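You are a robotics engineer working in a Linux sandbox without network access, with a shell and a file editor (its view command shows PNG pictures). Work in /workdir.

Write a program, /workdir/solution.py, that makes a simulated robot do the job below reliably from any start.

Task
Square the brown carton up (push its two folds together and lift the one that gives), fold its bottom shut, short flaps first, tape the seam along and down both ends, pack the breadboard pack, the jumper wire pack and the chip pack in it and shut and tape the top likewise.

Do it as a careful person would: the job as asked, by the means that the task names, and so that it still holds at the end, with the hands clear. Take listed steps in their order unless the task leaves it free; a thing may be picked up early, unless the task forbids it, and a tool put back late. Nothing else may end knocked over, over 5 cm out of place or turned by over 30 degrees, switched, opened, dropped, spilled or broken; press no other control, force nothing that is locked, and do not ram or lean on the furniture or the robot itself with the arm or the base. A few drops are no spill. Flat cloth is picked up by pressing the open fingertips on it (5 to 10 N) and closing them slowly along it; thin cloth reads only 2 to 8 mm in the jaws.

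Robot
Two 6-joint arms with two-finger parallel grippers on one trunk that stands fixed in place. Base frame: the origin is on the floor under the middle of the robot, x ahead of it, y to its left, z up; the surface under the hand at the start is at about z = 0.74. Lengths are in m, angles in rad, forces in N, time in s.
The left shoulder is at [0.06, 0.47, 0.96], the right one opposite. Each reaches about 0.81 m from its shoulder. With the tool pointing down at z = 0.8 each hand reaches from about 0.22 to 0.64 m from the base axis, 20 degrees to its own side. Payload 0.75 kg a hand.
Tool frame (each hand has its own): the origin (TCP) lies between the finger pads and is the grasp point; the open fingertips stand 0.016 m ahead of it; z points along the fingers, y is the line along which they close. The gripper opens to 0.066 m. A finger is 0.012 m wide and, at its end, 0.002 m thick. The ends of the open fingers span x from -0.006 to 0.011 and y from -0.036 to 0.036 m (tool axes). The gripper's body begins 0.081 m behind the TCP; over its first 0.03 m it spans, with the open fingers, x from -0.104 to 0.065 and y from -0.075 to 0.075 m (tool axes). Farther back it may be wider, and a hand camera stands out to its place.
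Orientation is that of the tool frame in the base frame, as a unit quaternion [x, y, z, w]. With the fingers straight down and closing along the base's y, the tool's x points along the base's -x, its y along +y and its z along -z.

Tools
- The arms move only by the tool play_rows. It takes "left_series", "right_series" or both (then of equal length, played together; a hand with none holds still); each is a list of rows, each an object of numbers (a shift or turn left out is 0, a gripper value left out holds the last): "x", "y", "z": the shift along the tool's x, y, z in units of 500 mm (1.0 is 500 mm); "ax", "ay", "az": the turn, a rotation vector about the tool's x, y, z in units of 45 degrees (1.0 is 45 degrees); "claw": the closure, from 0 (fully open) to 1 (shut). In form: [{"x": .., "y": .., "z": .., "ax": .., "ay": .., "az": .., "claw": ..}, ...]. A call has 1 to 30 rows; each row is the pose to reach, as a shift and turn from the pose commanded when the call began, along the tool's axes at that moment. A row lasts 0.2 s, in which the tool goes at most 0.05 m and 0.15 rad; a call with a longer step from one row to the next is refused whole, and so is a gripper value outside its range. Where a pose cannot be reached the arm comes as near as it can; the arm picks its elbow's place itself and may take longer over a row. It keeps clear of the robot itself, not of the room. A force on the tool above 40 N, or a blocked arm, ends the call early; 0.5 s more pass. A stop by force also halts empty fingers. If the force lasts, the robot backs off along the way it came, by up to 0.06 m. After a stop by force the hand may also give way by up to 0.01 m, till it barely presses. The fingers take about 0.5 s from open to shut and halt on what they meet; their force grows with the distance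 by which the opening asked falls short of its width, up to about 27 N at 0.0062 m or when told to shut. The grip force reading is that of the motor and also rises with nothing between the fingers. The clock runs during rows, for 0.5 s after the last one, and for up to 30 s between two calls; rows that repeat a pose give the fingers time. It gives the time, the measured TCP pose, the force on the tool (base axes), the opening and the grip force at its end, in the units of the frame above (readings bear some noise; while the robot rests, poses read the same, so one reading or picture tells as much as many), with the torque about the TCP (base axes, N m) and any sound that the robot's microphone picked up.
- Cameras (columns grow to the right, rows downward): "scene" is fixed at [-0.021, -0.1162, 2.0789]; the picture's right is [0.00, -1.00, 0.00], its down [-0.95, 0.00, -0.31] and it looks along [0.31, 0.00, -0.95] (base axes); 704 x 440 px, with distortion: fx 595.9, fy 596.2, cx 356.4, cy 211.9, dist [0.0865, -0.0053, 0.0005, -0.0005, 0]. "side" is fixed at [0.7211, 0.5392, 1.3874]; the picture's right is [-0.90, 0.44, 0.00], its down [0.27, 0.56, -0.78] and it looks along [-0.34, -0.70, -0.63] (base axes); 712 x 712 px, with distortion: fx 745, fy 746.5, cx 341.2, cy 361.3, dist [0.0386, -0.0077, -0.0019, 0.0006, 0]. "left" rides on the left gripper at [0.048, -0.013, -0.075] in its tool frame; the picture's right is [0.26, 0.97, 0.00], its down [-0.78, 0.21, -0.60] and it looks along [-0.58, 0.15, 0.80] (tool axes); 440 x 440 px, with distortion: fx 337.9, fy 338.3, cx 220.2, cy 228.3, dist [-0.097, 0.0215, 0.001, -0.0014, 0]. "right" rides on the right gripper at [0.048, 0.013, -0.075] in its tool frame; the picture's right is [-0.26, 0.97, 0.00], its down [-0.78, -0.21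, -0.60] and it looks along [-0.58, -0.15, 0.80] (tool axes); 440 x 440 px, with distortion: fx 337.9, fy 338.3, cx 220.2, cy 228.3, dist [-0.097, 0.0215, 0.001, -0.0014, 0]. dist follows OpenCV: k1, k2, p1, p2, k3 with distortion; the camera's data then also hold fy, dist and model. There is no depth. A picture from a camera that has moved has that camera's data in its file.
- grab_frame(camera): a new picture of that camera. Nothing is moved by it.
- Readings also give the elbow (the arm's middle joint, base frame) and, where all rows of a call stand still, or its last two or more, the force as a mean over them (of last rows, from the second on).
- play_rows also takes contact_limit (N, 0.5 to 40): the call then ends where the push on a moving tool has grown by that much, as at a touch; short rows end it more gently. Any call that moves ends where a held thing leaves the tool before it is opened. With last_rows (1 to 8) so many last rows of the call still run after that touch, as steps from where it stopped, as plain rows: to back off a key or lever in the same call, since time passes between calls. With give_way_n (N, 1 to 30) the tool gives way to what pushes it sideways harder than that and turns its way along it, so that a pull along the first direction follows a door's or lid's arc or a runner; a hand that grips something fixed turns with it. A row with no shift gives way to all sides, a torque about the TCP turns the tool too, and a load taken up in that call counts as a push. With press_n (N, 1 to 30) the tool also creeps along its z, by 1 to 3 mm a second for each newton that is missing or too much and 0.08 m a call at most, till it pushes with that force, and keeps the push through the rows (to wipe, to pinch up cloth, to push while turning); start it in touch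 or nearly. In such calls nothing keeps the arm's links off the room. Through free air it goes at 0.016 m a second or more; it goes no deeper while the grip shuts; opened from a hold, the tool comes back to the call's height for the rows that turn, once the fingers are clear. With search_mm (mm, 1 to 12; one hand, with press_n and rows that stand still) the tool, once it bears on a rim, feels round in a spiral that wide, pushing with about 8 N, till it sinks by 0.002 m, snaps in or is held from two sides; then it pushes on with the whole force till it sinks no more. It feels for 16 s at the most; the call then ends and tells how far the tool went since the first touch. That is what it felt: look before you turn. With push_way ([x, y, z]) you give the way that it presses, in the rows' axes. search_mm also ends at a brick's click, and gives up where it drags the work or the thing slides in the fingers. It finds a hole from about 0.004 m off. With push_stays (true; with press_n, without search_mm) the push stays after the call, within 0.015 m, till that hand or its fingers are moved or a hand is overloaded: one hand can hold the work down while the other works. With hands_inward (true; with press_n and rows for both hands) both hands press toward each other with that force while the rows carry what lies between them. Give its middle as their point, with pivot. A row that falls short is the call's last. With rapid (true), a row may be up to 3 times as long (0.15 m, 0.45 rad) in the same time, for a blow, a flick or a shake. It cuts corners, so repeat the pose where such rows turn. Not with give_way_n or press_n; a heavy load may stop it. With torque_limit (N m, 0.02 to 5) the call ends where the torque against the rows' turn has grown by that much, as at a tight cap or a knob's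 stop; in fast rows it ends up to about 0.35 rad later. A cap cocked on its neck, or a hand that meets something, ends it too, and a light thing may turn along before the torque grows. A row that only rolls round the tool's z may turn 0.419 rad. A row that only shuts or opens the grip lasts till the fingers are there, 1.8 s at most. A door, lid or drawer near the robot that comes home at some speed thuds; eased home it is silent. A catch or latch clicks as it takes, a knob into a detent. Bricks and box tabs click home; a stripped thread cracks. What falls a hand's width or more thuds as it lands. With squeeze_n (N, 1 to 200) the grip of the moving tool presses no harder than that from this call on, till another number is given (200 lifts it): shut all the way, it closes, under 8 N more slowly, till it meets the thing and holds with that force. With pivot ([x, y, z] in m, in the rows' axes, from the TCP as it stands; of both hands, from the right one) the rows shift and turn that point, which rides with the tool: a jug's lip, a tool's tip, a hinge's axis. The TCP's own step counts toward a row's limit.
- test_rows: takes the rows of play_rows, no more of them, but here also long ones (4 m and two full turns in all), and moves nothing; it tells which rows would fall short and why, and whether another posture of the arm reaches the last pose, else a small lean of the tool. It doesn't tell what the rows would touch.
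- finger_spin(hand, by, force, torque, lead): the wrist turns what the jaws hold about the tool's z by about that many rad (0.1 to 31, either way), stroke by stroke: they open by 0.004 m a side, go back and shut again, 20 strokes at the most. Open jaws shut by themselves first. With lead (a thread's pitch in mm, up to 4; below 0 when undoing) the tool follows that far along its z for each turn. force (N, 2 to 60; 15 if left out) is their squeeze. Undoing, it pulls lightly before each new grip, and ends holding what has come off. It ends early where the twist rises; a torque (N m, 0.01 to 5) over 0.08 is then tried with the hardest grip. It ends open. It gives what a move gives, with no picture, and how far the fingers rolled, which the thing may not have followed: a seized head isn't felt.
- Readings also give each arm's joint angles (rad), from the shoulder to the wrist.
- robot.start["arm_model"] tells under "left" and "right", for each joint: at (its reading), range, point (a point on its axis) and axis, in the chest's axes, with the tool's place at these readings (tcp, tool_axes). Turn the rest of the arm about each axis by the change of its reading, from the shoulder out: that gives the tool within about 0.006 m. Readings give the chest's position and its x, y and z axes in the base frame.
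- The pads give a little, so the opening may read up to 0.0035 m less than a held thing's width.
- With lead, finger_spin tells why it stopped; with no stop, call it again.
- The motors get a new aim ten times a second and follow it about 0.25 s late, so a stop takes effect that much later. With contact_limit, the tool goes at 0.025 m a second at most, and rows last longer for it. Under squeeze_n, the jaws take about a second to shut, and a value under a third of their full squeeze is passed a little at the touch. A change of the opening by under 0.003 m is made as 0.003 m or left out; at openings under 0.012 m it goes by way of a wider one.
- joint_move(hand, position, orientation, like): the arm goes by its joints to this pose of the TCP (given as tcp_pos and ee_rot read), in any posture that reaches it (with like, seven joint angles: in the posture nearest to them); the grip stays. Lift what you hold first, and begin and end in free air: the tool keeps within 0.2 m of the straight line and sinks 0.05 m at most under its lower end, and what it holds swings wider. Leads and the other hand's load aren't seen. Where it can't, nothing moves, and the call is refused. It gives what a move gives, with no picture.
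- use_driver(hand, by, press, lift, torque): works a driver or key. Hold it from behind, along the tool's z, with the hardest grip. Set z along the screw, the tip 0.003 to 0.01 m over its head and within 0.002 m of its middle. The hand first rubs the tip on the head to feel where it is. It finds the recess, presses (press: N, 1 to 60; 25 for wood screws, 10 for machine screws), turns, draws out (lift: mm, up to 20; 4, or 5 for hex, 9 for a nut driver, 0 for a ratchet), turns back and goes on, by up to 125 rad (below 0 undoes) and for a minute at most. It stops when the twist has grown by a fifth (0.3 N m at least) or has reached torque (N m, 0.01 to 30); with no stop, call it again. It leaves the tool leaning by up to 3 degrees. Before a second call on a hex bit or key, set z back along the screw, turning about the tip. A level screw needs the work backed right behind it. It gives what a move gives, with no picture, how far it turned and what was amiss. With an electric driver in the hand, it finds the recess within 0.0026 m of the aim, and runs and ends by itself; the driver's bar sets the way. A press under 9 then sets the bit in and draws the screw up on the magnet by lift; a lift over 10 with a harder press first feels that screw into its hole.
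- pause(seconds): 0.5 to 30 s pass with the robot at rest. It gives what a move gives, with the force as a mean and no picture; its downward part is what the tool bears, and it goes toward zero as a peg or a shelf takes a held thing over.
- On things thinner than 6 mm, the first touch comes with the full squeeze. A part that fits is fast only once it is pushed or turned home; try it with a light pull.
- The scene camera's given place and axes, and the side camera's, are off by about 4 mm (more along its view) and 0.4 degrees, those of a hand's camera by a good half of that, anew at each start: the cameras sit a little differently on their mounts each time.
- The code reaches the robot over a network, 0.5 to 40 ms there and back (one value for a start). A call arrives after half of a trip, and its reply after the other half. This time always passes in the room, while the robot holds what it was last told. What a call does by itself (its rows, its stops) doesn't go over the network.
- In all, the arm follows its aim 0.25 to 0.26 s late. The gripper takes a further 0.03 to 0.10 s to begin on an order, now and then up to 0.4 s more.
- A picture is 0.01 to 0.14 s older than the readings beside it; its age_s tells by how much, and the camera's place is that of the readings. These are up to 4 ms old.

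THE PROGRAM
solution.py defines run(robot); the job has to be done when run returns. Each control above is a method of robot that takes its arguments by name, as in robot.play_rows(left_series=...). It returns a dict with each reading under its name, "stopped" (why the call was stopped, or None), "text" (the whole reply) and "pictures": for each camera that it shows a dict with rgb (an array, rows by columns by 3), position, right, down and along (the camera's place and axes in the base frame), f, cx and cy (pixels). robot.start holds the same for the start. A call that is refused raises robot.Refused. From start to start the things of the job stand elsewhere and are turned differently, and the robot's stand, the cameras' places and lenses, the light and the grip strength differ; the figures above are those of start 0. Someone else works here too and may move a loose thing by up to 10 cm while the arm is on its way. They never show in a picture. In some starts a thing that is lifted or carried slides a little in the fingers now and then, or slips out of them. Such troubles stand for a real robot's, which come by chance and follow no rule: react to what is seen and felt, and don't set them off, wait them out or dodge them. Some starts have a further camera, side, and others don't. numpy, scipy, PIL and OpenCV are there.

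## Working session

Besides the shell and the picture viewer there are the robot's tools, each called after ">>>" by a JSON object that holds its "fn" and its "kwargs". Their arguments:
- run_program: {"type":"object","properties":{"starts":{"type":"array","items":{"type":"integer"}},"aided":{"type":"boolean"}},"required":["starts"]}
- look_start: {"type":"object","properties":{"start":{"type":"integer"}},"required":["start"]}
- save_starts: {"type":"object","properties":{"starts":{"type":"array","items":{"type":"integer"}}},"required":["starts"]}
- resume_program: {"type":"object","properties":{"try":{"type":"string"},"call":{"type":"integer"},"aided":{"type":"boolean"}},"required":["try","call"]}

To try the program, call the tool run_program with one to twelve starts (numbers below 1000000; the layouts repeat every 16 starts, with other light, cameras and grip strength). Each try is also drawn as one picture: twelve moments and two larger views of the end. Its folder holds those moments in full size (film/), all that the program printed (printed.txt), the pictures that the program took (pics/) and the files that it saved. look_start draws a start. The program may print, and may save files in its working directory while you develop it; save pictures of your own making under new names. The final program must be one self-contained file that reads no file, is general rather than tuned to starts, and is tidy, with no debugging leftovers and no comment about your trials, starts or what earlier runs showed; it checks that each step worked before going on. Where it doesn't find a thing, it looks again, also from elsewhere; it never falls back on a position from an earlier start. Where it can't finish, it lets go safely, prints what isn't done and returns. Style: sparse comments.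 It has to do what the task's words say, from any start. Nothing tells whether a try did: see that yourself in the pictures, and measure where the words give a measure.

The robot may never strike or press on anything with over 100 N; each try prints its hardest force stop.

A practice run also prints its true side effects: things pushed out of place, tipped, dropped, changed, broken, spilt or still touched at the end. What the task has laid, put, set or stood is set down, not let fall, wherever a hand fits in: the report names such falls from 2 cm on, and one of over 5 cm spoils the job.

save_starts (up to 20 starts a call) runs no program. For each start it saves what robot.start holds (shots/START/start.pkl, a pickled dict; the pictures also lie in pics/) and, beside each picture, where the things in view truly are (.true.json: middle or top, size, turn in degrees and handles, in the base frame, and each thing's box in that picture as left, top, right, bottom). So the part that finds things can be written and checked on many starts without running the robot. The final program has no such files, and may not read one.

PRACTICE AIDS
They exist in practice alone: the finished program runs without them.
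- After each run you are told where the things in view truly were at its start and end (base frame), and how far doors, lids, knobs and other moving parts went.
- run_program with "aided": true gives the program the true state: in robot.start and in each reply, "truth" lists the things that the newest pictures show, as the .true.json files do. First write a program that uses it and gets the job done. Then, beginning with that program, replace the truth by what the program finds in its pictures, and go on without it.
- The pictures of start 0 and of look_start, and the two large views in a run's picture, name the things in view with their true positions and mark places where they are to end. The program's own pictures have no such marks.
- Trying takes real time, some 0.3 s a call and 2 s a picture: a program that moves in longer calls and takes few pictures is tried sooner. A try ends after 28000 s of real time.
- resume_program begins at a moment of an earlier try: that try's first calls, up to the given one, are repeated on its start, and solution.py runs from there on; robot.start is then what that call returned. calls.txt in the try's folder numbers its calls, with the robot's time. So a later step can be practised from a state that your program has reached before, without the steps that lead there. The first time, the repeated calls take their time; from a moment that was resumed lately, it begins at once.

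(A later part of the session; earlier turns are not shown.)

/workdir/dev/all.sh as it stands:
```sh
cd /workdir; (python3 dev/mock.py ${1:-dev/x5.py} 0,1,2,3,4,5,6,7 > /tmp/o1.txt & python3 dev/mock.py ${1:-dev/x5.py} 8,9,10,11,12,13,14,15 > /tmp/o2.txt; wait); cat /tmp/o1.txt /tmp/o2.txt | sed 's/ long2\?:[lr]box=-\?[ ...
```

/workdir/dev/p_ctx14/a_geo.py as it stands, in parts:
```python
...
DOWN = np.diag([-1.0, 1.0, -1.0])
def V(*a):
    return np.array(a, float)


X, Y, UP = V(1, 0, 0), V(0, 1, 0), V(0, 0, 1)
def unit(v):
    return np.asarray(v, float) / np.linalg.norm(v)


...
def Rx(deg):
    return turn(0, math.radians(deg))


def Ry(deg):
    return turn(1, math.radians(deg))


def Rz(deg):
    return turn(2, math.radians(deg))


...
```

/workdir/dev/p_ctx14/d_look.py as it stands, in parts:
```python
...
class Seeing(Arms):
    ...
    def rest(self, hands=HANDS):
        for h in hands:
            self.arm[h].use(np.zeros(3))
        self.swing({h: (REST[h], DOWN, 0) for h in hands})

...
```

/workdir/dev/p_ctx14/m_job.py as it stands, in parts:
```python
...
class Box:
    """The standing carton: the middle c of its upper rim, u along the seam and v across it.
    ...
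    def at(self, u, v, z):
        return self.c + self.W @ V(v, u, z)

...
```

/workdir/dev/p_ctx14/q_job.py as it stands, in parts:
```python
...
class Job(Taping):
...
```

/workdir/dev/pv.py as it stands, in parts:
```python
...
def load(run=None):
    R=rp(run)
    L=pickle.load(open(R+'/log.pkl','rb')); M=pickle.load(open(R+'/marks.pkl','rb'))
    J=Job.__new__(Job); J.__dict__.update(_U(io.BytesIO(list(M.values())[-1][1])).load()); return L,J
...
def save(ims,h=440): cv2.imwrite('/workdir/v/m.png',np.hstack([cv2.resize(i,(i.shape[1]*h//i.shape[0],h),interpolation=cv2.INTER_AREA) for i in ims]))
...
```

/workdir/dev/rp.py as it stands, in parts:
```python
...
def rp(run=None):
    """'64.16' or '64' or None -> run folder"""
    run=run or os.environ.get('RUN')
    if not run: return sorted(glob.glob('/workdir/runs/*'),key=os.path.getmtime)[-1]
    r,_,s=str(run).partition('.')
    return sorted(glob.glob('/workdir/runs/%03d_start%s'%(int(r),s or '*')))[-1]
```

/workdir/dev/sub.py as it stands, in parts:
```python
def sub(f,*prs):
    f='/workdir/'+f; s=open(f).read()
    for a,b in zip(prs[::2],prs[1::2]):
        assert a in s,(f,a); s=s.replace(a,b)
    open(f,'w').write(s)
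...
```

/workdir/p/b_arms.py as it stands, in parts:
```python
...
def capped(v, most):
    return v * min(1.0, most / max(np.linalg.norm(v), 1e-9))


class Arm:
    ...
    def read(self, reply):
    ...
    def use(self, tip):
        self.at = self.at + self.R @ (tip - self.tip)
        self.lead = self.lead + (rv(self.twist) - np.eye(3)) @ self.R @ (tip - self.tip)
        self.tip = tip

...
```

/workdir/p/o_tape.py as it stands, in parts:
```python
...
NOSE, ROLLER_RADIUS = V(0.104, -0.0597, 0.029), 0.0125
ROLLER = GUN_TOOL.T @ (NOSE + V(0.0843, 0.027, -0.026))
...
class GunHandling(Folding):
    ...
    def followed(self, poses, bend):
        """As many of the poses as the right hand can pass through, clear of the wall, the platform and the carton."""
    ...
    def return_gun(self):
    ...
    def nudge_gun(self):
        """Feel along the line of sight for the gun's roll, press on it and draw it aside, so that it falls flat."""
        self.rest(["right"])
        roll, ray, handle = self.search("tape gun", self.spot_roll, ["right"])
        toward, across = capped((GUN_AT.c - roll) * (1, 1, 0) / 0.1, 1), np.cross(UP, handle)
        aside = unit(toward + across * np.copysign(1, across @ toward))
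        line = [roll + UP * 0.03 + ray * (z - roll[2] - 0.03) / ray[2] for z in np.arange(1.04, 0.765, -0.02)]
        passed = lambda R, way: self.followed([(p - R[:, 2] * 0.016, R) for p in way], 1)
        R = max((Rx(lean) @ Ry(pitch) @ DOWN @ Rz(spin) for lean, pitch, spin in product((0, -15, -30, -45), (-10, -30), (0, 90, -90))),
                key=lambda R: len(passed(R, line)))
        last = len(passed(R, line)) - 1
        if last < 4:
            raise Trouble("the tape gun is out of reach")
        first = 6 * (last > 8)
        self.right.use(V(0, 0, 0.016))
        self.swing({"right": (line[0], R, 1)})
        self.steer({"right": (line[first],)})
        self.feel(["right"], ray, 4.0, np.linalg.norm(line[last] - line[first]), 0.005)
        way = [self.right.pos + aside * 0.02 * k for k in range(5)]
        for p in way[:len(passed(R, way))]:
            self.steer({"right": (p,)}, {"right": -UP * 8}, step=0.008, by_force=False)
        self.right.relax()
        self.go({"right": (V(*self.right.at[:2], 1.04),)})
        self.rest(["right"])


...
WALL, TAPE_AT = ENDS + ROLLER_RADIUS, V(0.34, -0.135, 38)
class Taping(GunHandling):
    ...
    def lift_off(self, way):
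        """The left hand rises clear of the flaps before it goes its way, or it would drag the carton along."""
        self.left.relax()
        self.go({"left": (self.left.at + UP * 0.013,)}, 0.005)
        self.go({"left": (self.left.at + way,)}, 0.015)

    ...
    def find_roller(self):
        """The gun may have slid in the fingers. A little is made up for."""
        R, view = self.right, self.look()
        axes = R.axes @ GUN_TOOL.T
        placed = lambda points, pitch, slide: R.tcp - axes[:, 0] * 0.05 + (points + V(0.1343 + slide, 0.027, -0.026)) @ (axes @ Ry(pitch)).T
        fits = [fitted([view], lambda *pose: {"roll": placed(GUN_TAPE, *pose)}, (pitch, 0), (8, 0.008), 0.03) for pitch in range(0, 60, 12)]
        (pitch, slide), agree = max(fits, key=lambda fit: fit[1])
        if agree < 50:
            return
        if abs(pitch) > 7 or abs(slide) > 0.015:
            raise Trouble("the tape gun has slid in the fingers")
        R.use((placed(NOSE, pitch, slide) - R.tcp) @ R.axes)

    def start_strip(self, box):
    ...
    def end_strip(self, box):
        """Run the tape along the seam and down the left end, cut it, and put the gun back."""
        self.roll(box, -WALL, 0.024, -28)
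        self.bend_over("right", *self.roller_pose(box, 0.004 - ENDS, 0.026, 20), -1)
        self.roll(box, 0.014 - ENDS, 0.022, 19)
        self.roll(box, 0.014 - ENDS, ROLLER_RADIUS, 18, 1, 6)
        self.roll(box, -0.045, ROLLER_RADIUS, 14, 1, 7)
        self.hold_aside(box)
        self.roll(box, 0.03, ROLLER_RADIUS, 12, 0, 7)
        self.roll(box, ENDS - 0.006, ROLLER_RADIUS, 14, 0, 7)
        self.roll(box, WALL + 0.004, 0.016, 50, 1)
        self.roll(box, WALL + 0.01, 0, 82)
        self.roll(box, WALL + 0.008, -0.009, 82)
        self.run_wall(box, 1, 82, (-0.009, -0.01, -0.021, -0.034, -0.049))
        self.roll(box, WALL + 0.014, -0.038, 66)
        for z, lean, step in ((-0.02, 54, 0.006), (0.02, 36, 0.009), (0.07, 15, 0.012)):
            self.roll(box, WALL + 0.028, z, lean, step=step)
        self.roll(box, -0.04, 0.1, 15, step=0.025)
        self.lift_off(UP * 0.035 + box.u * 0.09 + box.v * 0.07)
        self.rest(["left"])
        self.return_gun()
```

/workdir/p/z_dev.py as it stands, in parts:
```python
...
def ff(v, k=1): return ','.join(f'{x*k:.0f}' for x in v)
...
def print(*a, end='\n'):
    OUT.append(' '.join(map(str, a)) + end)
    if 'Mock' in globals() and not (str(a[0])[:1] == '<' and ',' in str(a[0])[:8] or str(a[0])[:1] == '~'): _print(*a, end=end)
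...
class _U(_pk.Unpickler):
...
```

```bash
cd /workdir && RUN=85.40 python3 dev/lg.py r 866 886 | cut -c1-130; grep -n "class Gun" -A42 p/c_eye.py; python3 - <<'E'
exec(open('/workdir/dev/pv.py').read())
L,J=load('85.40')
ims=[]
for cam in ('scene','right'):
    e=[e for e in L if e[0]=='pic' and e[2]==cam and e[1]<=895][-1]; ims.append(e[4]['rgb'][...,::-1].astype(np.uint8))
save(ims)
E
```

```text
867 |r 239,-447,1061 e -1,3,1 r 2,-1,-1 P -2,-1,-1 w66 
869 |r 360,-320,1039 e -2,0,-1 r 2,1,-1 P 2,2,1 w0 
870 |r 375,-306,919 e -2,-1,-1 r 2,1,-3 P 0,0,-1 w0 
871 |r 377,-306,915 e -1,-1,-0 r 2,1,-2 P -1,0,-1 w0 
872 |r 377,-305,909 e -1,-1,-1 r 2,1,-3 P -1,1,-2 w0 
873 |r 378,-304,905 e -1,-1,-1 r 2,1,-2 P 0,1,-1 w0 
874 |r 378,-304,900 e -1,-1,-1 r 2,1,-2 P -0,-1,-1 w0 
875 |r 379,-303,895 e -1,-1,-1 r 2,1,-2 P -1,-1,-1 w0 
876 |r 380,-303,889 e -0,-1,-1 r 2,1,-2 P -0,0,-2 w0 
877 |r 381,-302,884 e -0,-1,-1 r 2,1,-2 P -1,0,-1 w0 
878 |r 381,-302,880 e -1,-2,-0 r 2,1,-2 P -1,-1,-1 w0 
879 |r 382,-302,876 e -0,-2,-0 r 2,1,-2 P -0,-0,-2 w0 
880 |r 382,-301,870 e -1,-2,-0 r 2,1,-2 P -0,0,-1 w0 
881 |r 384,-300,866 e -0,-1,0 r 2,1,-2 P -0,0,-1 w0 
882 |r 384,-300,861 e -1,-2,-0 r 2,1,-2 P -2,-0,-2 w0 
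883 |r 385,-299,856 e 0,-2,0 r 2,1,-3 P -1,0,-1 w0 
884 |r 385,-297,1039 e -1,1,-1 r 2,1,-2 P 0,-0,1 w0 
885 |r 240,-447,1062 e -0,3,2 r 3,-1,-1 P -2,-1,-0 w66 
219:class Gun:
220-    """The lying tape gun: the middle c of its roll and the way its nose points. side is -1 if it lies the wrong way up."""
221-
222-    def __init__(self, x, y, yaw, side=1):
223-        self.c, self.yaw, self.side, self.W = V(x, y, TABLE), yaw, side, Rz(yaw)
224-
225-    def model(self):
226-        handle = block(V(-0.1243, -0.0258 * self.side, 0.0295), np.eye(3), (0.128, 0.021, 0.028))
227-        return {kind: self.c + np.array([part]) @ self.W.T for kind, part in (("roll", disc(0, 0, 0.054)), ("red", handle))}
228-
229-    def refitted(self, views, doubt=0.01):
230-        pose, agree = fitted(views, lambda *pose: Gun(*pose, self.side).model(), (*self.c[:2], self.yaw), (doubt, doubt, 500 * doubt))
231-        return Gun(*pose, self.side), agree
232-
233-    def grip(self, back=0.0843, pitch=-38, lean=0, spin=0):
234-        """The TCP's pose on the handle."""
235-        return self.c + self.W @ V(-back, -0.027 * self.side, 0.026), self.W @ Rx(lean) @ Ry(pitch) @ DOWN @ Rz(spin)
236-
237-    def apart(self, other):
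238-        return np.linalg.norm(other.c - self.c), wrapped(other.yaw - self.yaw, 360)
239-
240-    def near(self, other):
241-        far, turned = self.apart(other)
242-        return far < 0.02 and abs(turned) < 10
243-
244-    def toward(self, other, part):
245-        """On the way to the other pose, the shift comes before the turn."""
246-        yaw = self.yaw + self.apart(other)[1] * part ** 2
247-        start, end = (gun.c - gun.W[:, 0] * 0.037 for gun in (self, other))
248-        x, y, _ = start + (end - start) * part * (2 - part) + Rz(yaw)[:, 0] * 0.037
249-        return Gun(x, y, yaw, self.side)
```

View /workdir/v/m.png

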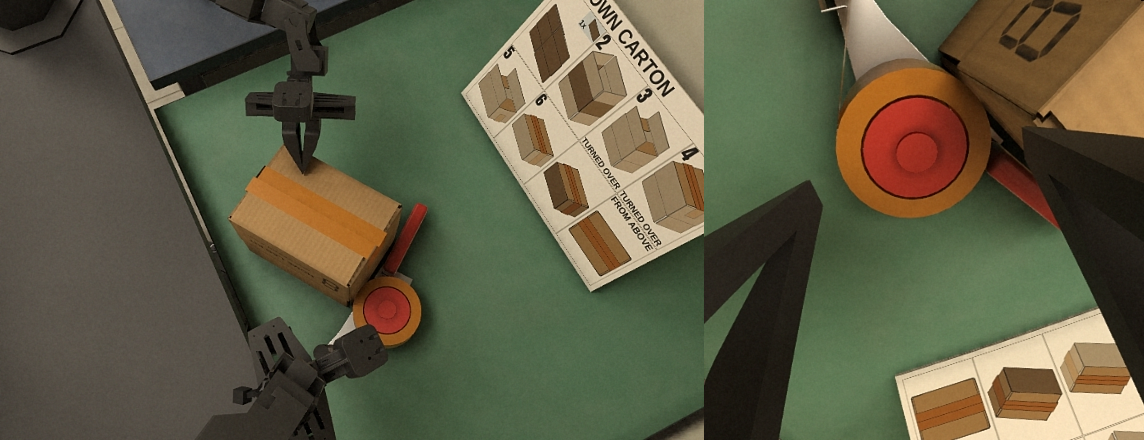

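```bash
cd /workdir && for d in runs/0[6-8]*_start*; do n=$(grep -c "<-1[0-9][0-9],-4[0-9],.*@\|^roller" $d/dev.txt 2>/dev/null); s=$(grep -c "held thing left the tool" $d/dev.txt 2>/dev/null); f=$(head -1 $d/dev.txt 2>/dev/null); case "$f" in "== cal 0") echo -n "${d#runs/}:$(grep -c '^STOP.*right hand): the held' $d/dev.txt)/$(grep -c '^STOP.*left hand): the held' $d/dev.txt) ";; esac; done; echo; grep -h "^!!.*held thing" runs/0[6-8]*/dev.txt | sed -e 's/.*(\(right\|left\) hand)[^[]*/\1 /' -e 's/, [0-9]*)/)/g' | tr -d "'()" | sort | uniq -c | sort -rn
```

```text
064_start16:0/0 064_start17:0/0 064_start18:0/0 064_start19:0/0 072_start20:0/0 072_start21:2/0 072_start23:1/0 072_start24:0/2 072_start25:0/0 072_start26:0/0 078_start27:0/0 078_start28:0/0 078_start29:0/0 078_start30:0/0 078_start31:0/0 078_start32:0/1 083_start33:0/0 083_start34:0/0 083_start35:0/0 083_start36:0/0 083_start45:0/1 083_start46:0/0 084_start35:0/0 085_start37:0/0 085_start38:1/0 085_start39:0/0 085_start40:3/0 085_start41:0/0 085_start42:0/0 
      4 right [start_strip, take_gun, swing]
      4 left [set_aside, pick]
      3 right [start_strip, swing]
      2 right [start_strip, take_gun, lay_out_gun, turn_gun, swing]
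      2 right [seal, tape, take_gun, swing]
      1 right [start_strip, take_gun]
      1 right [start_strip, roll]
      1 right [seal, end_strip, roll]
      1 right [seal, end_strip, return_gun]
      1 right [seal, end_strip, bend_over]
      1 right [retreat, retreat, return_gun, swing]
      1 right [lay_out_gun, turn_gun]
      1 right [<lambda>, take_gun, swing]
      1 left [<lambda>, stow, swing]
      1 left [<lambda>, stow, pick]
```

```bash
cd /workdir && cat > dev/t1.py <<'E'
exec(open('/workdir/dev/pv.py').read())
import time
def st(a,n):
    M=pickle.load(open(rp(a)+'/marks.pkl','rb')); J=Job.__new__(Job); J.__dict__.update(_U(io.BytesIO(M[str(n)][1])).load()); return J
J=st('85.40',867)
cam=V(-0.021,-0.1162,2.0789)
for end in ('bottom','top'):
  J.carton=b=Box(end,*TAPE_AT)
  for u,v in ((-.16,-.06),(-.16,0),(-.16,.06),(-.14,.11),(-.07,.125),(0,.125),(.07,.125),(-.14,-.11),(-.07,-.125),(.16,0.05)):
    roll=b.at(u,v,0); roll[2]=0.767; ray=unit(roll-cam)
    line = [roll + UP * 0.03 + ray * (z - roll[2] - 0.03) / ray[2] for z in np.arange(1.04, 0.765, -0.02)]
    passed = lambda R, way: J.followed([(p - R[:, 2] * 0.016, R) for p in way], 1)
    out=[]
    for opts in (product((0, -15, -30, -45), (-10, -30), (0, 90, -90)), product((0, -15, -30, 15), (-10, -30, 10), (0, 45, -45, 90, -90))):
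        t=time.time(); o=max(opts,key=lambda o:len(passed(Rx(o[0]) @ Ry(o[1]) @ DOWN @ Rz(o[2]),line))); n=len(passed(Rx(o[0]) @ Ry(o[1]) @ DOWN @ Rz(o[2]),line))
        out.append((o,n and round(line[n-1][2],2),round(time.time()-t,1)))
    print(end,u,v,ff(roll[:2],1e3),out)
E
python3 dev/t1.py | sed 's/np.float64//g'; grep -n "def spot_roll" -A22 p/d_look.py
```

```text
bottom -0.16 -0.06 391,-298 [((0, -10, -90), (0.84), 0.0), ((15, 10, 45), (0.78), 0.1)]
bottom -0.16 0 439,-261 [((0, -10, 0), (0.94), 0.0), ((15, 10, 45), (0.78), 0.1)]
bottom -0.16 0.06 486,-224 [((0, -10, 0), (0.94), 0.0), ((15, 10, 45), (0.78), 0.0)]
bottom -0.14 0.11 513,-178 [((0, -10, 0), (0.86), 0.0), ((0, 10, 0), (0.84), 0.0)]
bottom -0.07 0.125 482,-113 [((-15, -10, 0), (0.92), 0.0), ((0, 10, 45), (0.92), 0.0)]
bottom 0 0.125 439,-58 [((-15, -10, 0), (0.92), 0.0), ((0, 10, 45), (0.92), 0.0)]
bottom 0.07 0.125 395,-3 [((-15, -30, 0), (0.92), 0.0), ((0, -10, -45), (0.92), 0.0)]
bottom -0.14 -0.11 340,-313 [((0, -30, 0), (0.8), 0.0), ((15, -10, 45), (0.78), 0.1)]
bottom -0.07 -0.125 285,-267 [((0, -10, 0), 0, 0.0), ((0, -10, 0), 0, 0.0)]
bottom 0.16 0.05 281,22 [((0, -10, 0), 0, 0.0), ((0, -10, 0), 0, 0.0)]
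top -0.16 -0.06 391,-298 [((0, -10, 90), (0.78), 0.0), ((0, -10, 45), (0.78), 0.1)]
top -0.16 0 439,-261 [((0, -10, 0), (0.86), 0.0), ((0, -10, 45), (0.78), 0.1)]
top -0.16 0.06 486,-224 [((0, -10, 0), (0.86), 0.0), ((0, -10, 45), (0.78), 0.1)]
top -0.14 0.11 513,-178 [((0, -10, 0), (0.78), 0.0), ((0, -10, 0), (0.78), 0.1)]
top -0.07 0.125 482,-113 [((-15, -10, 0), (0.82), 0.0), ((0, -10, -45), (0.78), 0.1)]
top 0 0.125 439,-58 [((-15, -10, 0), (0.82), 0.0), ((0, -10, -45), (0.78), 0.1)]
top 0.07 0.125 395,-3 [((0, -10, 0), (0.86), 0.0), ((0, -10, -45), (0.78), 0.0)]
top -0.14 -0.11 340,-313 [((0, -10, 90), (0.78), 0.0), ((0, -10, -45), (0.78), 0.1)]
top -0.07 -0.125 285,-267 [((0, -10, 0), 0, 0.0), ((0, -10, 0), 0, 0.0)]
top 0.16 0.05 281,22 [((0, -10, 0), 0, 0.0), ((0, -10, 0), 0, 0.0)]
141:    def spot_roll(view):
142-        """However the gun has come to rest: a point on the line of sight to its roll, that line, and the way to its handle."""
143-        z = TABLE + 0.06
144-        roll, red = view.plan("roll", z), view.plan("red", z) & (GRID[..., 1] < 0.1)
145-        bulk = ndimage.gaussian_filter((roll | red) * 1.0, 12) * (grown(red, 30) & grown(roll, 20))
146-        if bulk.max() > 0.35:
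147-            middle = V(*GRID[bulk == bulk.max()][0], z)
148-            return middle, unit(middle - view.p), unit(V(*GRID[red].mean(0), z) - middle)
149-
150-    @staticmethod
151-    def spot_pack(name, view):
152-        kind, size = PACKS[name]
153-        best, found = 0.4, None
154-        for (ground, z, area), (join, gate) in product((("table", TABLE, ON_TABLE), ("bench", BENCH, ON_BENCH)), ((7, 0.03), (1, 0.012))):
155-            outline = view.outline(kind, ground)
156-            for points in blobs(view.plan(kind, z + size[2]) & area, join)[:4]:
157-                middle, sides, yaw = rectangle(points)
158-                for lie, start in product((size, size[[0, 2, 1]], size[[1, 2, 0]]), (yaw, yaw + 90)):
159-                    if len(points) < 60 or sides[0] > size[0] + 0.05 or best > (0.8 if lie is size else 0.6):
160-                        break
161-                    model = lambda x, y, turn: {kind: block(V(x, y, z + lie[2] / 2), Rz(turn), lie)[None]}
162-                    pose = fitted([view], model, (*middle, start), (0.015, 0.015, 20), gate, ground)[0]
163-                    (x, y, turn), _ = fitted([view], model, pose, (0.005, 0.005, 5), 0.005, ground)
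```

```bash
cd /workdir && python3 - <<'E'
exec(open('dev/sub.py').read())
sub('p/o_tape.py','''        R = max((Rx(lean) @ Ry(pitch) @ DOWN @ Rz(spin) for lean, pitch, spin in product((0, -15, -30, -45), (-10, -30), (0, 90, -90))),
                key=lambda R: len(passed(R, line)))
''','''        turns = product((0, -15, -30, -45, 15), (-10, -30, 10), (0, 90, -90, 45, -45))
        R = max((Rx(lean) @ Ry(pitch) @ DOWN @ Rz(spin) for lean, pitch, spin in turns), key=lambda R: len(passed(R, line)))
''','''        self.lift_off(UP * 0.035 + box.u * 0.09 + box.v * 0.07)
        self.rest(["left"])
        self.return_gun()''','''        self.return_gun()
        self.lift_off(UP * 0.035 + box.u * 0.09 + box.v * 0.07)
        self.rest(["left"])''',
'''        R.use((placed(NOSE, pitch, slide) - R.tcp) @ R.axes)
''','''        shift = (placed(NOSE, pitch, slide) - R.tcp) @ R.axes - ROLLER
        R.use(ROLLER + shift - capped(shift, 0.004))
''')
E
python3 dev/mock.py dev/x5.py 6,11 2>&1 | tail -12 | cut -c1-200; ./mk dev/x5.py
```

```text
6 t=768 calls 462 pics 97 Not 340,-135 38.0 Not 340,-135 38.0 clear_table:lplatform=-6@44 clear_table:lchip=-0@45 long:lbox=1@189 long:rbox=-1@202 end_strip:rlean=-48@240 end_strip:rsing=6@240 end_str
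11 t=744 calls 454 pics 96 Not 340,-135 38.0 Not 340,-135 38.0 clear_table:lplatform=6@32 square:rgun=-0@70 long:lbox=0@177 long:rbox=-1@193 end_strip:rlean=-48@231 end_strip:rsing=6@231 end_strip:han
```

>>> {"fn": "run_program", "kwargs": {"starts": [43,44,47,48,49,50], "aided": true}}

```text
start 43: the program ran to its end; ended at 1435 s after 929 calls; force stops 0; side effects: none; picture: runs/087_start43/film.png
truly, at the start (base frame, m): brown carton middle [0.411, -0.099, 0.742], turned -104.0 degrees; breadboard pack middle [0.571, 0.13, 0.75], turned 115.0 degrees; brown carton inside top [0.368, -0.089, 0.813], turned -104.0 degrees; jumper wire pack middle [0.364, 0.147, 0.753], turned -15.0 degrees; chip pack middle [0.248, 0.061, 0.752], turned 123.0 degrees; brown carton back wall middle [0.378, -0.235, 0.751], turned to 178.0 degrees (shut 90.0, open 0.0); brown carton back bottom flap middle [0.294, -0.215, 0.751], turned to 0.0 degrees (shut 90.0, open 0.0); brown carton back top flap middle [0.462, -0.255, 0.751], turned to 0.0 degrees (shut 90.0, open 0.0); brown carton front bottom flap middle [0.327, -0.079, 0.742], turned to 0.0 degrees (shut 90.0, open 0.0); brown carton left wall middle [0.418, -0.07, 0.748], turned to 2.0 degrees (shut 90.0, open 0.0); brown carton left bottom flap middle [0.338, -0.05, 0.748], turned to 0.0 degrees (shut 90.0, open 0.0); brown carton front top flap middle [0.495, -0.119, 0.742], turned to 0.0 degrees (shut 90.0, open 0.0); brown carton left top flap middle [0.498, -0.089, 0.748], turned to 0.0 degrees (shut 90.0, open 0.0); red tape gun middle [0.362, -0.434, 0.769], turned 8.0 degrees; red meter lead middle [0.57, 0.408, 0.806]; black meter lead middle [0.577, 0.406, 0.806]
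truly, at the end (base frame, m): brown carton middle [0.39, -0.095, 0.792], turned -52.0 degrees; breadboard pack middle [0.353, -0.127, 0.754], turned -141.0 degrees; brown carton inside top [0.334, -0.139, 0.748], turned -52.0 degrees; jumper wire pack middle [0.343, -0.134, 0.777], turned 39.0 degrees; chip pack middle [0.335, -0.14, 0.802], turned -140.0 degrees; red tape gun middle [0.37, -0.438, 0.769], turned 7.0 degrees; brown carton back top flap middle [0.308, -0.165, 0.844], turned to 88.6 degrees (shut 90.0, open 0.0); brown carton right top flap middle [0.375, -0.194, 0.839], turned to 90.0 degrees (shut 90.0, open 0.0); brown carton back wall middle [0.28, -0.187, 0.792], turned to 92.1 degrees (shut 90.0, open 0.0); brown carton right wall middle [0.397, -0.221, 0.792], turned to 87.9 degrees (shut 90.0, open 0.0); brown carton front top flap middle [0.362, -0.117, 0.843], turned to 90.3 degrees (shut 90.0, open 0.0); brown carton left top flap middle [0.295, -0.088, 0.839], turned to 90.0 degrees (shut 90.0, open 0.0); brown carton left wall middle [0.272, -0.06, 0.792], turned to 87.9 degrees (shut 90.0, open 0.0); brown carton back bottom flap middle [0.308, -0.165, 0.742], turned to 90.0 degrees (shut 90.0, open 0.0); red meter lead middle [0.57, 0.408, 0.806]; black meter lead middle [0.577, 0.406, 0.806]
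truly, parts that move: brown carton back wall turns from 90 (shut) to 0 (open) degrees: 178 at the start, 45 to 178 on the way, 92.1 at the end; brown carton back bottom flap turns from 90 (shut) to 0 (open) degrees: 0 at the start, -0.2 to 90.4 on the way, 90 at the end; brown carton back top flap turns from 90 (shut) to 0 (open) degrees: 0 at the start, -1.2 to 90.4 on the way, 88.6 at the end; brown carton front bottom flap turns from 90 (shut) to 0 (open) degrees: 0 at the start, -0.5 to 90.4 on the way, 90 at the end; brown carton left wall turns from 90 (shut) to 0 (open) degrees: 2 at the start, 2 to 135 on the way, 87.9 at the end; brown carton left bottom flap turns from 90 (shut) to 0 (open) degrees: 0 at the start, 0 to 131.5 on the way, 89.7 at the end; brown carton front top flap turns from 90 (shut) to 0 (open) degrees: 0 at the start, -1.6 to 90.4 on the way, 90.3 at the end; brown carton left top flap turns from 90 (shut) to 0 (open) degrees: 0 at the start, 0 to 130.6 on the way, 90 at the end
!!@601 a move was stopped: stopped in row 3 (right hand): the held thing left [('seal', 1788), ('end_strip', 1684), ('return_gun', 1519), ('swing', 38
EXC Trouble('the tape does not cover the seam and both ends') [('<lambda>', 1924), ('close', 1794), ('until', 1737)] call 929

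start 44: the program ran to its end; ended at 1092 s after 740 calls; force stops 0; side effects: none; picture: runs/087_start44/film.png
truly, at the start (base frame, m): brown carton middle [0.354, -0.138, 0.742], turned -73.0 degrees; breadboard pack middle [0.636, 0.068, 0.75], turned -28.0 degrees; brown carton inside top [0.311, -0.151, 0.813], turned -73.0 degrees; jumper wire pack middle [0.412, 0.163, 0.753], turned 135.0 degrees; chip pack middle [0.386, 0.024, 0.752], turned -170.0 degrees; brown carton back wall middle [0.394, -0.272, 0.751], turned to 178.0 degrees (shut 90.0, open 0.0); brown carton back top flap middle [0.476, -0.248, 0.751], turned to 0.0 degrees (shut 90.0, open 0.0); brown carton right top flap middle [0.481, -0.277, 0.744], turned to -0.0 degrees (shut 90.0, open 0.0); brown carton back bottom flap middle [0.311, -0.297, 0.751], turned to 0.0 degrees (shut 90.0, open 0.0); red tape gun middle [0.493, -0.441, 0.769], turned 13.0 degrees; brown carton left top flap middle [0.424, -0.086, 0.748], turned to 0.0 degrees (shut 90.0, open 0.0); brown carton left wall middle [0.345, -0.109, 0.748], turned to 2.0 degrees (shut 90.0, open 0.0); brown carton front top flap middle [0.436, -0.113, 0.742], turned to 0.0 degrees (shut 90.0, open 0.0); brown carton left bottom flap middle [0.266, -0.133, 0.748], turned to 0.0 degrees (shut 90.0, open 0.0); brown carton front bottom flap middle [0.271, -0.163, 0.742], turned to 0.0 degrees (shut 90.0, open 0.0); carton leaflet middle [0.807, -0.256, 0.873], turned -97.0 degrees
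truly, at the end (base frame, m): brown carton middle [0.398, -0.096, 0.792], turned -53.0 degrees; breadboard pack middle [0.359, -0.127, 0.753], turned 38.0 degrees; brown carton inside top [0.34, -0.139, 0.748], turned -53.0 degrees; jumper wire pack middle [0.346, -0.135, 0.776], turned -142.0 degrees; chip pack middle [0.352, -0.131, 0.801], turned -142.0 degrees; brown carton right top flap middle [0.38, -0.193, 0.839], turned to 90.0 degrees (shut 90.0, open 0.0); brown carton back top flap middle [0.312, -0.162, 0.843], turned to 90.1 degrees (shut 90.0, open 0.0); brown carton back wall middle [0.284, -0.183, 0.792], turned to 90.9 degrees (shut 90.0, open 0.0); brown carton right wall middle [0.402, -0.221, 0.792], turned to 89.1 degrees (shut 90.0, open 0.0); red tape gun middle [0.495, -0.444, 0.769], turned 12.0 degrees; brown carton front top flap middle [0.369, -0.117, 0.843], turned to 90.3 degrees (shut 90.0, open 0.0); brown carton left top flap middle [0.301, -0.086, 0.839], turned to 90.0 degrees (shut 90.0, open 0.0); brown carton left wall middle [0.28, -0.058, 0.792], turned to 89.1 degrees (shut 90.0, open 0.0); brown carton back bottom flap middle [0.312, -0.162, 0.742], turned to 90.0 degrees (shut 90.0, open 0.0); red meter lead middle [0.57, 0.408, 0.806]; black meter lead middle [0.577, 0.406, 0.806]
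truly, parts that move: brown carton back wall turns from 90 (shut) to 0 (open) degrees: 178 at the start, 45 to 178 on the way, 90.9 at the end; brown carton back top flap turns from 90 (shut) to 0 (open) degrees: 0 at the start, -1.4 to 90.3 on the way, 90.1 at the end; brown carton right top flap turns from 90 (shut) to 0 (open) degrees: -0 at the start, -0 to 131.5 on the way, 90 at the end; brown carton back bottom flap turns from 90 (shut) to 0 (open) degrees: 0 at the start, -0.5 to 90.4 on the way, 90 at the end; brown carton left top flap turns from 90 (shut) to 0 (open) degrees: 0 at the start, 0 to 123.2 on the way, 90 at the end; brown carton left wall turns from 90 (shut) to 0 (open) degrees: 2 at the start, 2 to 135 on the way, 89.1 at the end; brown carton front top flap turns from 90 (shut) to 0 (open) degrees: 0 at the start, -0.9 to 90.4 on the way, 90.3 at the end; brown carton left bottom flap turns from 90 (shut) to 0 (open) degrees: 0 at the start, 0 to 130.3 on the way, 89.7 at the end
!!@280 a move was stopped: stopped in row 20 (right hand): the held thing lef [('start_strip', 1659), ('swing', 387)]
!!@620 a move was stopped: stopped in row 6 (right hand): the held thing left [('start_strip', 1659), ('swing', 387)]
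!!@675 a move was stopped: stopped in row 29 (right hand): the held thing lef [('seal', 1788), ('end_strip', 1684), ('return_gun', 1518), ('swing', 38

start 47: the program ran to its end; ended at 936 s after 635 calls; force stops 0; side effects: none; picture: runs/087_start47/film.png
truly, at the start (base frame, m): brown carton middle [0.423, -0.164, 0.742], turned -86.0 degrees; breadboard pack middle [0.545, 0.014, 0.75], turned 44.0 degrees; brown carton inside top [0.378, -0.167, 0.813], turned -86.0 degrees; jumper wire pack middle [0.4, 0.04, 0.753], turned -4.0 degrees; chip pack middle [0.248, 0.077, 0.752], turned 141.0 degrees; brown carton back wall middle [0.432, -0.304, 0.751], turned to 178.0 degrees (shut 90.0, open 0.0); brown carton back bottom flap middle [0.345, -0.309, 0.751], turned to 0.0 degrees (shut 90.0, open 0.0); brown carton back top flap middle [0.518, -0.298, 0.751], turned to 0.0 degrees (shut 90.0, open 0.0); brown carton left wall middle [0.421, -0.134, 0.748], turned to 2.0 degrees (shut 90.0, open 0.0); brown carton front bottom flap middle [0.337, -0.17, 0.742], turned to 0.0 degrees (shut 90.0, open 0.0); brown carton front top flap middle [0.509, -0.159, 0.742], turned to 0.0 degrees (shut 90.0, open 0.0); brown carton left bottom flap middle [0.339, -0.139, 0.748], turned to 0.0 degrees (shut 90.0, open 0.0); brown carton left top flap middle [0.503, -0.129, 0.748], turned to 0.0 degrees (shut 90.0, open 0.0); red tape gun middle [0.44, -0.52, 0.769], turned 25.0 degrees
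truly, at the end (base frame, m): brown carton middle [0.394, -0.091, 0.792], turned -52.0 degrees; breadboard pack middle [0.352, -0.127, 0.754], turned 38.0 degrees; brown carton inside top [0.338, -0.135, 0.748], turned -52.0 degrees; jumper wire pack middle [0.345, -0.128, 0.776], turned 39.0 degrees; chip pack middle [0.336, -0.13, 0.801], turned 39.0 degrees; brown carton back top flap middle [0.313, -0.162, 0.843], turned to 89.9 degrees (shut 90.0, open 0.0); brown carton right top flap middle [0.38, -0.19, 0.839], turned to 90.0 degrees (shut 90.0, open 0.0); red tape gun middle [0.443, -0.523, 0.769], turned 25.0 degrees; brown carton back wall middle [0.285, -0.184, 0.792], turned to 92.5 degrees (shut 90.0, open 0.0); brown carton right wall middle [0.403, -0.217, 0.792], turned to 87.5 degrees (shut 90.0, open 0.0); brown carton front top flap middle [0.366, -0.113, 0.843], turned to 90.3 degrees (shut 90.0, open 0.0); brown carton left top flap middle [0.3, -0.085, 0.839], turned to 90.0 degrees (shut 90.0, open 0.0); red meter lead middle [0.57, 0.358, 0.806]; brown carton left wall middle [0.276, -0.058, 0.792], turned to 87.5 degrees (shut 90.0, open 0.0); black meter lead middle [0.577, 0.356, 0.806]; brown carton back bottom flap middle [0.313, -0.162, 0.742], turned to 90.0 degrees (shut 90.0, open 0.0)
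truly, parts that move: brown carton back wall turns from 90 (shut) to 0 (open) degrees: 178 at the start, 45 to 178 on the way, 92.5 at the end; brown carton back bottom flap turns from 90 (shut) to 0 (open) degrees: 0 at the start, -0.4 to 90.3 on the way, 90 at the end; brown carton back top flap turns from 90 (shut) to 0 (open) degrees: 0 at the start, -0.6 to 90.3 on the way, 89.9 at the end; brown carton left wall turns from 90 (shut) to 0 (open) degrees: 2 at the start, 2 to 135 on the way, 87.5 at the end; brown carton front bottom flap turns from 90 (shut) to 0 (open) degrees: 0 at the start, -0.2 to 90.4 on the way, 90 at the end; brown carton front top flap turns from 90 (shut) to 0 (open) degrees: 0 at the start, -5 to 90.4 on the way, 90.3 at the end; brown carton left bottom flap turns from 90 (shut) to 0 (open) degrees: 0 at the start, 0 to 136.8 on the way, 89.7 at the end; brown carton left top flap turns from 90 (shut) to 0 (open) degrees: 0 at the start, 0 to 130.8 on the way, 90 at the end

start 48: the program ran to its end; ended at 931 s after 641 calls; force stops 0; side effects: none; picture: runs/087_start48/film.png
truly, at the start (base frame, m): brown carton middle [0.324, -0.124, 0.742], turned -102.0 degrees; breadboard pack middle [0.595, 0.119, 0.75], turned -38.0 degrees; brown carton inside top [0.28, -0.114, 0.813], turned -102.0 degrees; jumper wire pack middle [0.418, 0.076, 0.753], turned 91.0 degrees; chip pack middle [0.516, -0.049, 0.752], turned 68.0 degrees; brown carton back top flap middle [0.379, -0.279, 0.751], turned to 0.0 degrees (shut 90.0, open 0.0); brown carton right top flap middle [0.369, -0.307, 0.744], turned to -0.0 degrees (shut 90.0, open 0.0); brown carton back wall middle [0.295, -0.261, 0.751], turned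 to 178.0 degrees (shut 90.0, open 0.0); brown carton front top flap middle [0.408, -0.142, 0.742], turned to 0.0 degrees (shut 90.0, open 0.0); brown carton left top flap middle [0.411, -0.111, 0.748], turned to 0.0 degrees (shut 90.0, open 0.0); brown carton left wall middle [0.33, -0.094, 0.748], turned to 2.0 degrees (shut 90.0, open 0.0); brown carton back bottom flap middle [0.21, -0.243, 0.751], turned to 0.0 degrees (shut 90.0, open 0.0); red tape gun middle [0.428, -0.483, 0.769], turned 2.0 degrees; brown carton front bottom flap middle [0.24, -0.106, 0.742], turned to 0.0 degrees (shut 90.0, open 0.0); brown carton left bottom flap middle [0.25, -0.077, 0.748], turned to 0.0 degrees (shut 90.0, open 0.0); carton leaflet middle [0.781, -0.237, 0.873], turned -96.0 degrees
truly, at the end (base frame, m): brown carton middle [0.393, -0.095, 0.792], turned -52.0 degrees; breadboard pack middle [0.353, -0.13, 0.754], turned 39.0 degrees; brown carton inside top [0.337, -0.139, 0.748], turned -52.0 degrees; jumper wire pack middle [0.345, -0.134, 0.776], turned -140.0 degrees; chip pack middle [0.339, -0.136, 0.801], turned -140.0 degrees; red tape gun middle [0.431, -0.486, 0.769], turned 0.0 degrees; brown carton back top flap middle [0.312, -0.166, 0.843], turned to 89.9 degrees (shut 90.0, open 0.0); brown carton right top flap middle [0.378, -0.194, 0.839], turned to 90.0 degrees (shut 90.0, open 0.0); brown carton back wall middle [0.284, -0.188, 0.792], turned to 92.5 degrees (shut 90.0, open 0.0); brown carton right wall middle [0.401, -0.221, 0.792], turned to 87.5 degrees (shut 90.0, open 0.0); brown carton front top flap middle [0.365, -0.117, 0.843], turned to 90.3 degrees (shut 90.0, open 0.0); brown carton left top flap middle [0.299, -0.088, 0.839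], turned to 90.0 degrees (shut 90.0, open 0.0); brown carton left wall middle [0.276, -0.061, 0.792], turned to 87.5 degrees (shut 90.0, open 0.0); brown carton back bottom flap middle [0.312, -0.166, 0.742], turned to 90.0 degrees (shut 90.0, open 0.0); red meter lead middle [0.57, 0.408, 0.806]; black meter lead middle [0.576, 0.406, 0.806]
truly, parts that move: brown carton back top flap turns from 90 (shut) to 0 (open) degrees: 0 at the start, -0.9 to 90.4 on the way, 89.9 at the end; brown carton right top flap turns from 90 (shut) to 0 (open) degrees: -0 at the start, -0 to 132 on the way, 90 at the end; brown carton back wall turns from 90 (shut) to 0 (open) degrees: 178 at the start, 45 to 178 on the way, 92.5 at the end; brown carton front top flap turns from 90 (shut) to 0 (open) degrees: 0 at the start, -6.5 to 90.3 on the way, 90.3 at the end; brown carton left top flap turns from 90 (shut) to 0 (open) degrees: 0 at the start, 0 to 130.8 on the way, 90 at the end; brown carton left wall turns from 90 (shut) to 0 (open) degrees: 2 at the start, 2 to 135 on the way, 87.5 at the end; brown carton back bottom flap turns from 90 (shut) to 0 (open) degrees: 0 at the start, -0.9 to 90.3 on the way, 90 at the end; brown carton front bottom flap turns from 90 (shut) to 0 (open) degrees: 0 at the start, -0.9 to 90.3 on the way, 90 at the end

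start 49: the program ran to its end; ended at 967 s after 640 calls; force stops 0; side effects: none; picture: runs/087_start49/film.png
truly, at the start (base frame, m): brown carton middle [0.415, -0.155, 0.742], turned -73.0 degrees; breadboard pack middle [0.439, 0.085, 0.75], turned 136.0 degrees; brown carton inside top [0.373, -0.168, 0.813], turned -73.0 degrees; jumper wire pack middle [0.254, -0.019, 0.753], turned 93.0 degrees; chip pack middle [0.602, 0.031, 0.752], turned -34.0 degrees; brown carton back bottom flap middle [0.374, -0.314, 0.751], turned to 0.0 degrees (shut 90.0, open 0.0); brown carton front bottom flap middle [0.333, -0.18, 0.742], turned to 0.0 degrees (shut 90.0, open 0.0); brown carton left bottom flap middle [0.327, -0.15, 0.748], turned to 0.0 degrees (shut 90.0, open 0.0); brown carton back wall middle [0.456, -0.288, 0.751], turned to 178.0 degrees (shut 90.0, open 0.0); brown carton left wall middle [0.406, -0.126, 0.748], turned to 2.0 degrees (shut 90.0, open 0.0); brown carton left top flap middle [0.485, -0.102, 0.748], turned to 0.0 degrees (shut 90.0, open 0.0); brown carton back top flap middle [0.539, -0.263, 0.751], turned to 0.0 degrees (shut 90.0, open 0.0); brown carton front top flap middle [0.498, -0.129, 0.742], turned to 0.0 degrees (shut 90.0, open 0.0); red meter lead middle [0.57, 0.358, 0.806]; black meter lead middle [0.577, 0.356, 0.806]; red tape gun middle [0.521, -0.517, 0.769], turned 12.0 degrees
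truly, at the end (base frame, m): brown carton middle [0.395, -0.094, 0.792], turned -54.0 degrees; breadboard pack middle [0.357, -0.125, 0.753], turned -144.0 degrees; brown carton inside top [0.337, -0.137, 0.748], turned -54.0 degrees; jumper wire pack middle [0.344, -0.132, 0.776], turned -143.0 degrees; chip pack middle [0.344, -0.135, 0.801], turned 37.0 degrees; brown carton right top flap middle [0.377, -0.193, 0.839], turned to 90.0 degrees (shut 90.0, open 0.0); brown carton back top flap middle [0.312, -0.163, 0.843], turned to 89.9 degrees (shut 90.0, open 0.0); brown carton back wall middle [0.283, -0.184, 0.792], turned to 92.7 degrees (shut 90.0, open 0.0); brown carton right wall middle [0.399, -0.221, 0.792], turned to 87.3 degrees (shut 90.0, open 0.0); brown carton front top flap middle [0.366, -0.115, 0.843], turned to 90.3 degrees (shut 90.0, open 0.0); brown carton left top flap middle [0.301, -0.085, 0.839], turned to 90.0 degrees (shut 90.0, open 0.0); brown carton left wall middle [0.278, -0.057, 0.792], turned to 87.3 degrees (shut 90.0, open 0.0); red tape gun middle [0.521, -0.52, 0.769], turned 12.0 degrees; red meter lead middle [0.57, 0.358, 0.806]; black meter lead middle [0.577, 0.356, 0.806]; brown carton back bottom flap middle [0.312, -0.163, 0.742], turned to 90.0 degrees (shut 90.0, open 0.0)
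truly, parts that move: brown carton back bottom flap turns from 90 (shut) to 0 (open) degrees: 0 at the start, -0.6 to 90.3 on the way, 90 at the end; brown carton front bottom flap turns from 90 (shut) to 0 (open) degrees: 0 at the start, -1 to 90.3 on the way, 90 at the end; brown carton left bottom flap turns from 90 (shut) to 0 (open) degrees: 0 at the start, 0 to 134.6 on the way, 89.7 at the end; brown carton back wall turns from 90 (shut) to 0 (open) degrees: 178 at the start, 45 to 178 on the way, 92.7 at the end; brown carton left wall turns from 90 (shut) to 0 (open) degrees: 2 at the start, 2 to 135 on the way, 87.3 at the end; brown carton left top flap turns from 90 (shut) to 0 (open) degrees: 0 at the start, 0 to 129.9 on the way, 90 at the end; brown carton back top flap turns from 90 (shut) to 0 (open) degrees: 0 at the start, -1.2 to 90.3 on the way, 89.9 at the end; brown carton front top flap turns from 90 (shut) to 0 (open) degrees: 0 at the start, -6 to 90.4 on the way, 90.3 at the end

start 50: the program ran to its end; ended at 920 s after 627 calls; force stops 0; side effects: none; picture: runs/087_start50/film.png
truly, at the start (base frame, m): brown carton middle [0.365, -0.16, 0.742], turned -90.0 degrees; breadboard pack middle [0.525, 0.026, 0.75], turned -21.0 degrees; brown carton inside top [0.32, -0.16, 0.813], turned -90.0 degrees; jumper wire pack middle [0.411, 0.013, 0.753], turned -95.0 degrees; chip pack middle [0.282, -0.017, 0.752], turned -14.0 degrees; brown carton back wall middle [0.365, -0.3, 0.751], turned to 178.0 degrees (shut 90.0, open 0.0); brown carton back top flap middle [0.451, -0.3, 0.751], turned to 0.0 degrees (shut 90.0, open 0.0); brown carton back bottom flap middle [0.279, -0.3, 0.751], turned to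 0.0 degrees (shut 90.0, open 0.0); red tape gun middle [0.414, -0.511, 0.769], turned 10.0 degrees; brown carton front top flap middle [0.451, -0.16, 0.742], turned to 0.0 degrees (shut 90.0, open 0.0); brown carton left wall middle [0.365, -0.13, 0.748], turned to 2.0 degrees (shut 90.0, open 0.0); brown carton left bottom flap middle [0.283, -0.13, 0.748], turned to 0.0 degrees (shut 90.0, open 0.0); brown carton left top flap middle [0.447, -0.13, 0.748], turned to 0.0 degrees (shut 90.0, open 0.0); brown carton front bottom flap middle [0.279, -0.16, 0.742], turned to 0.0 degrees (shut 90.0, open 0.0); carton leaflet middle [0.799, -0.25, 0.873], turned -90.0 degrees; red meter lead middle [0.57, 0.358, 0.806]
truly, at the end (base frame, m): brown carton middle [0.398, -0.096, 0.792], turned -52.0 degrees; breadboard pack middle [0.357, -0.128, 0.754], turned 40.0 degrees; brown carton inside top [0.341, -0.139, 0.748], turned -52.0 degrees; jumper wire pack middle [0.344, -0.136, 0.776], turned 37.0 degrees; chip pack middle [0.34, -0.137, 0.801], turned 38.0 degrees; red tape gun middle [0.416, -0.513, 0.769], turned 9.0 degrees; brown carton back top flap middle [0.316, -0.166, 0.843], turned to 89.9 degrees (shut 90.0, open 0.0); brown carton right top flap middle [0.382, -0.195, 0.839], turned to 90.0 degrees (shut 90.0, open 0.0); brown carton back wall middle [0.287, -0.188, 0.792], turned to 92.5 degrees (shut 90.0, open 0.0); brown carton right wall middle [0.405, -0.222, 0.792], turned to 87.5 degrees (shut 90.0, open 0.0); brown carton front top flap middle [0.369, -0.117, 0.843], turned to 90.3 degrees (shut 90.0, open 0.0); red meter lead middle [0.57, 0.358, 0.806]; brown carton left top flap middle [0.303, -0.088, 0.839], turned to 90.0 degrees (shut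 90.0, open 0.0); brown carton left wall middle [0.28, -0.061, 0.792], turned to 87.5 degrees (shut 90.0, open 0.0); black meter lead middle [0.576, 0.356, 0.806]; brown carton back bottom flap middle [0.316, -0.166, 0.742], turned to 90.0 degrees (shut 90.0, open 0.0)
truly, parts that move: brown carton back wall turns from 90 (shut) to 0 (open) degrees: 178 at the start, 45 to 178 on the way, 92.5 at the end; brown carton back top flap turns from 90 (shut) to 0 (open) degrees: 0 at the start, -0.9 to 90.3 on the way, 89.9 at the end; brown carton back bottom flap turns from 90 (shut) to 0 (open) degrees: 0 at the start, -0.6 to 90.3 on the way, 90 at the end; brown carton front top flap turns from 90 (shut) to 0 (open) degrees: 0 at the start, -5.5 to 90.4 on the way, 90.3 at the end; brown carton left wall turns from 90 (shut) to 0 (open) degrees: 2 at the start, 2 to 135 on the way, 87.5 at the end; brown carton left bottom flap turns from 90 (shut) to 0 (open) degrees: 0 at the start, 0 to 135.8 on the way, 89.7 at the end; brown carton left top flap turns from 90 (shut) to 0 (open) degrees: 0 at the start, 0 to 130.9 on the way, 90 at the end; brown carton front bottom flap turns from 90 (shut) to 0 (open) degrees: 0 at the start, -1 to 90.3 on the way, 90 at the end
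```

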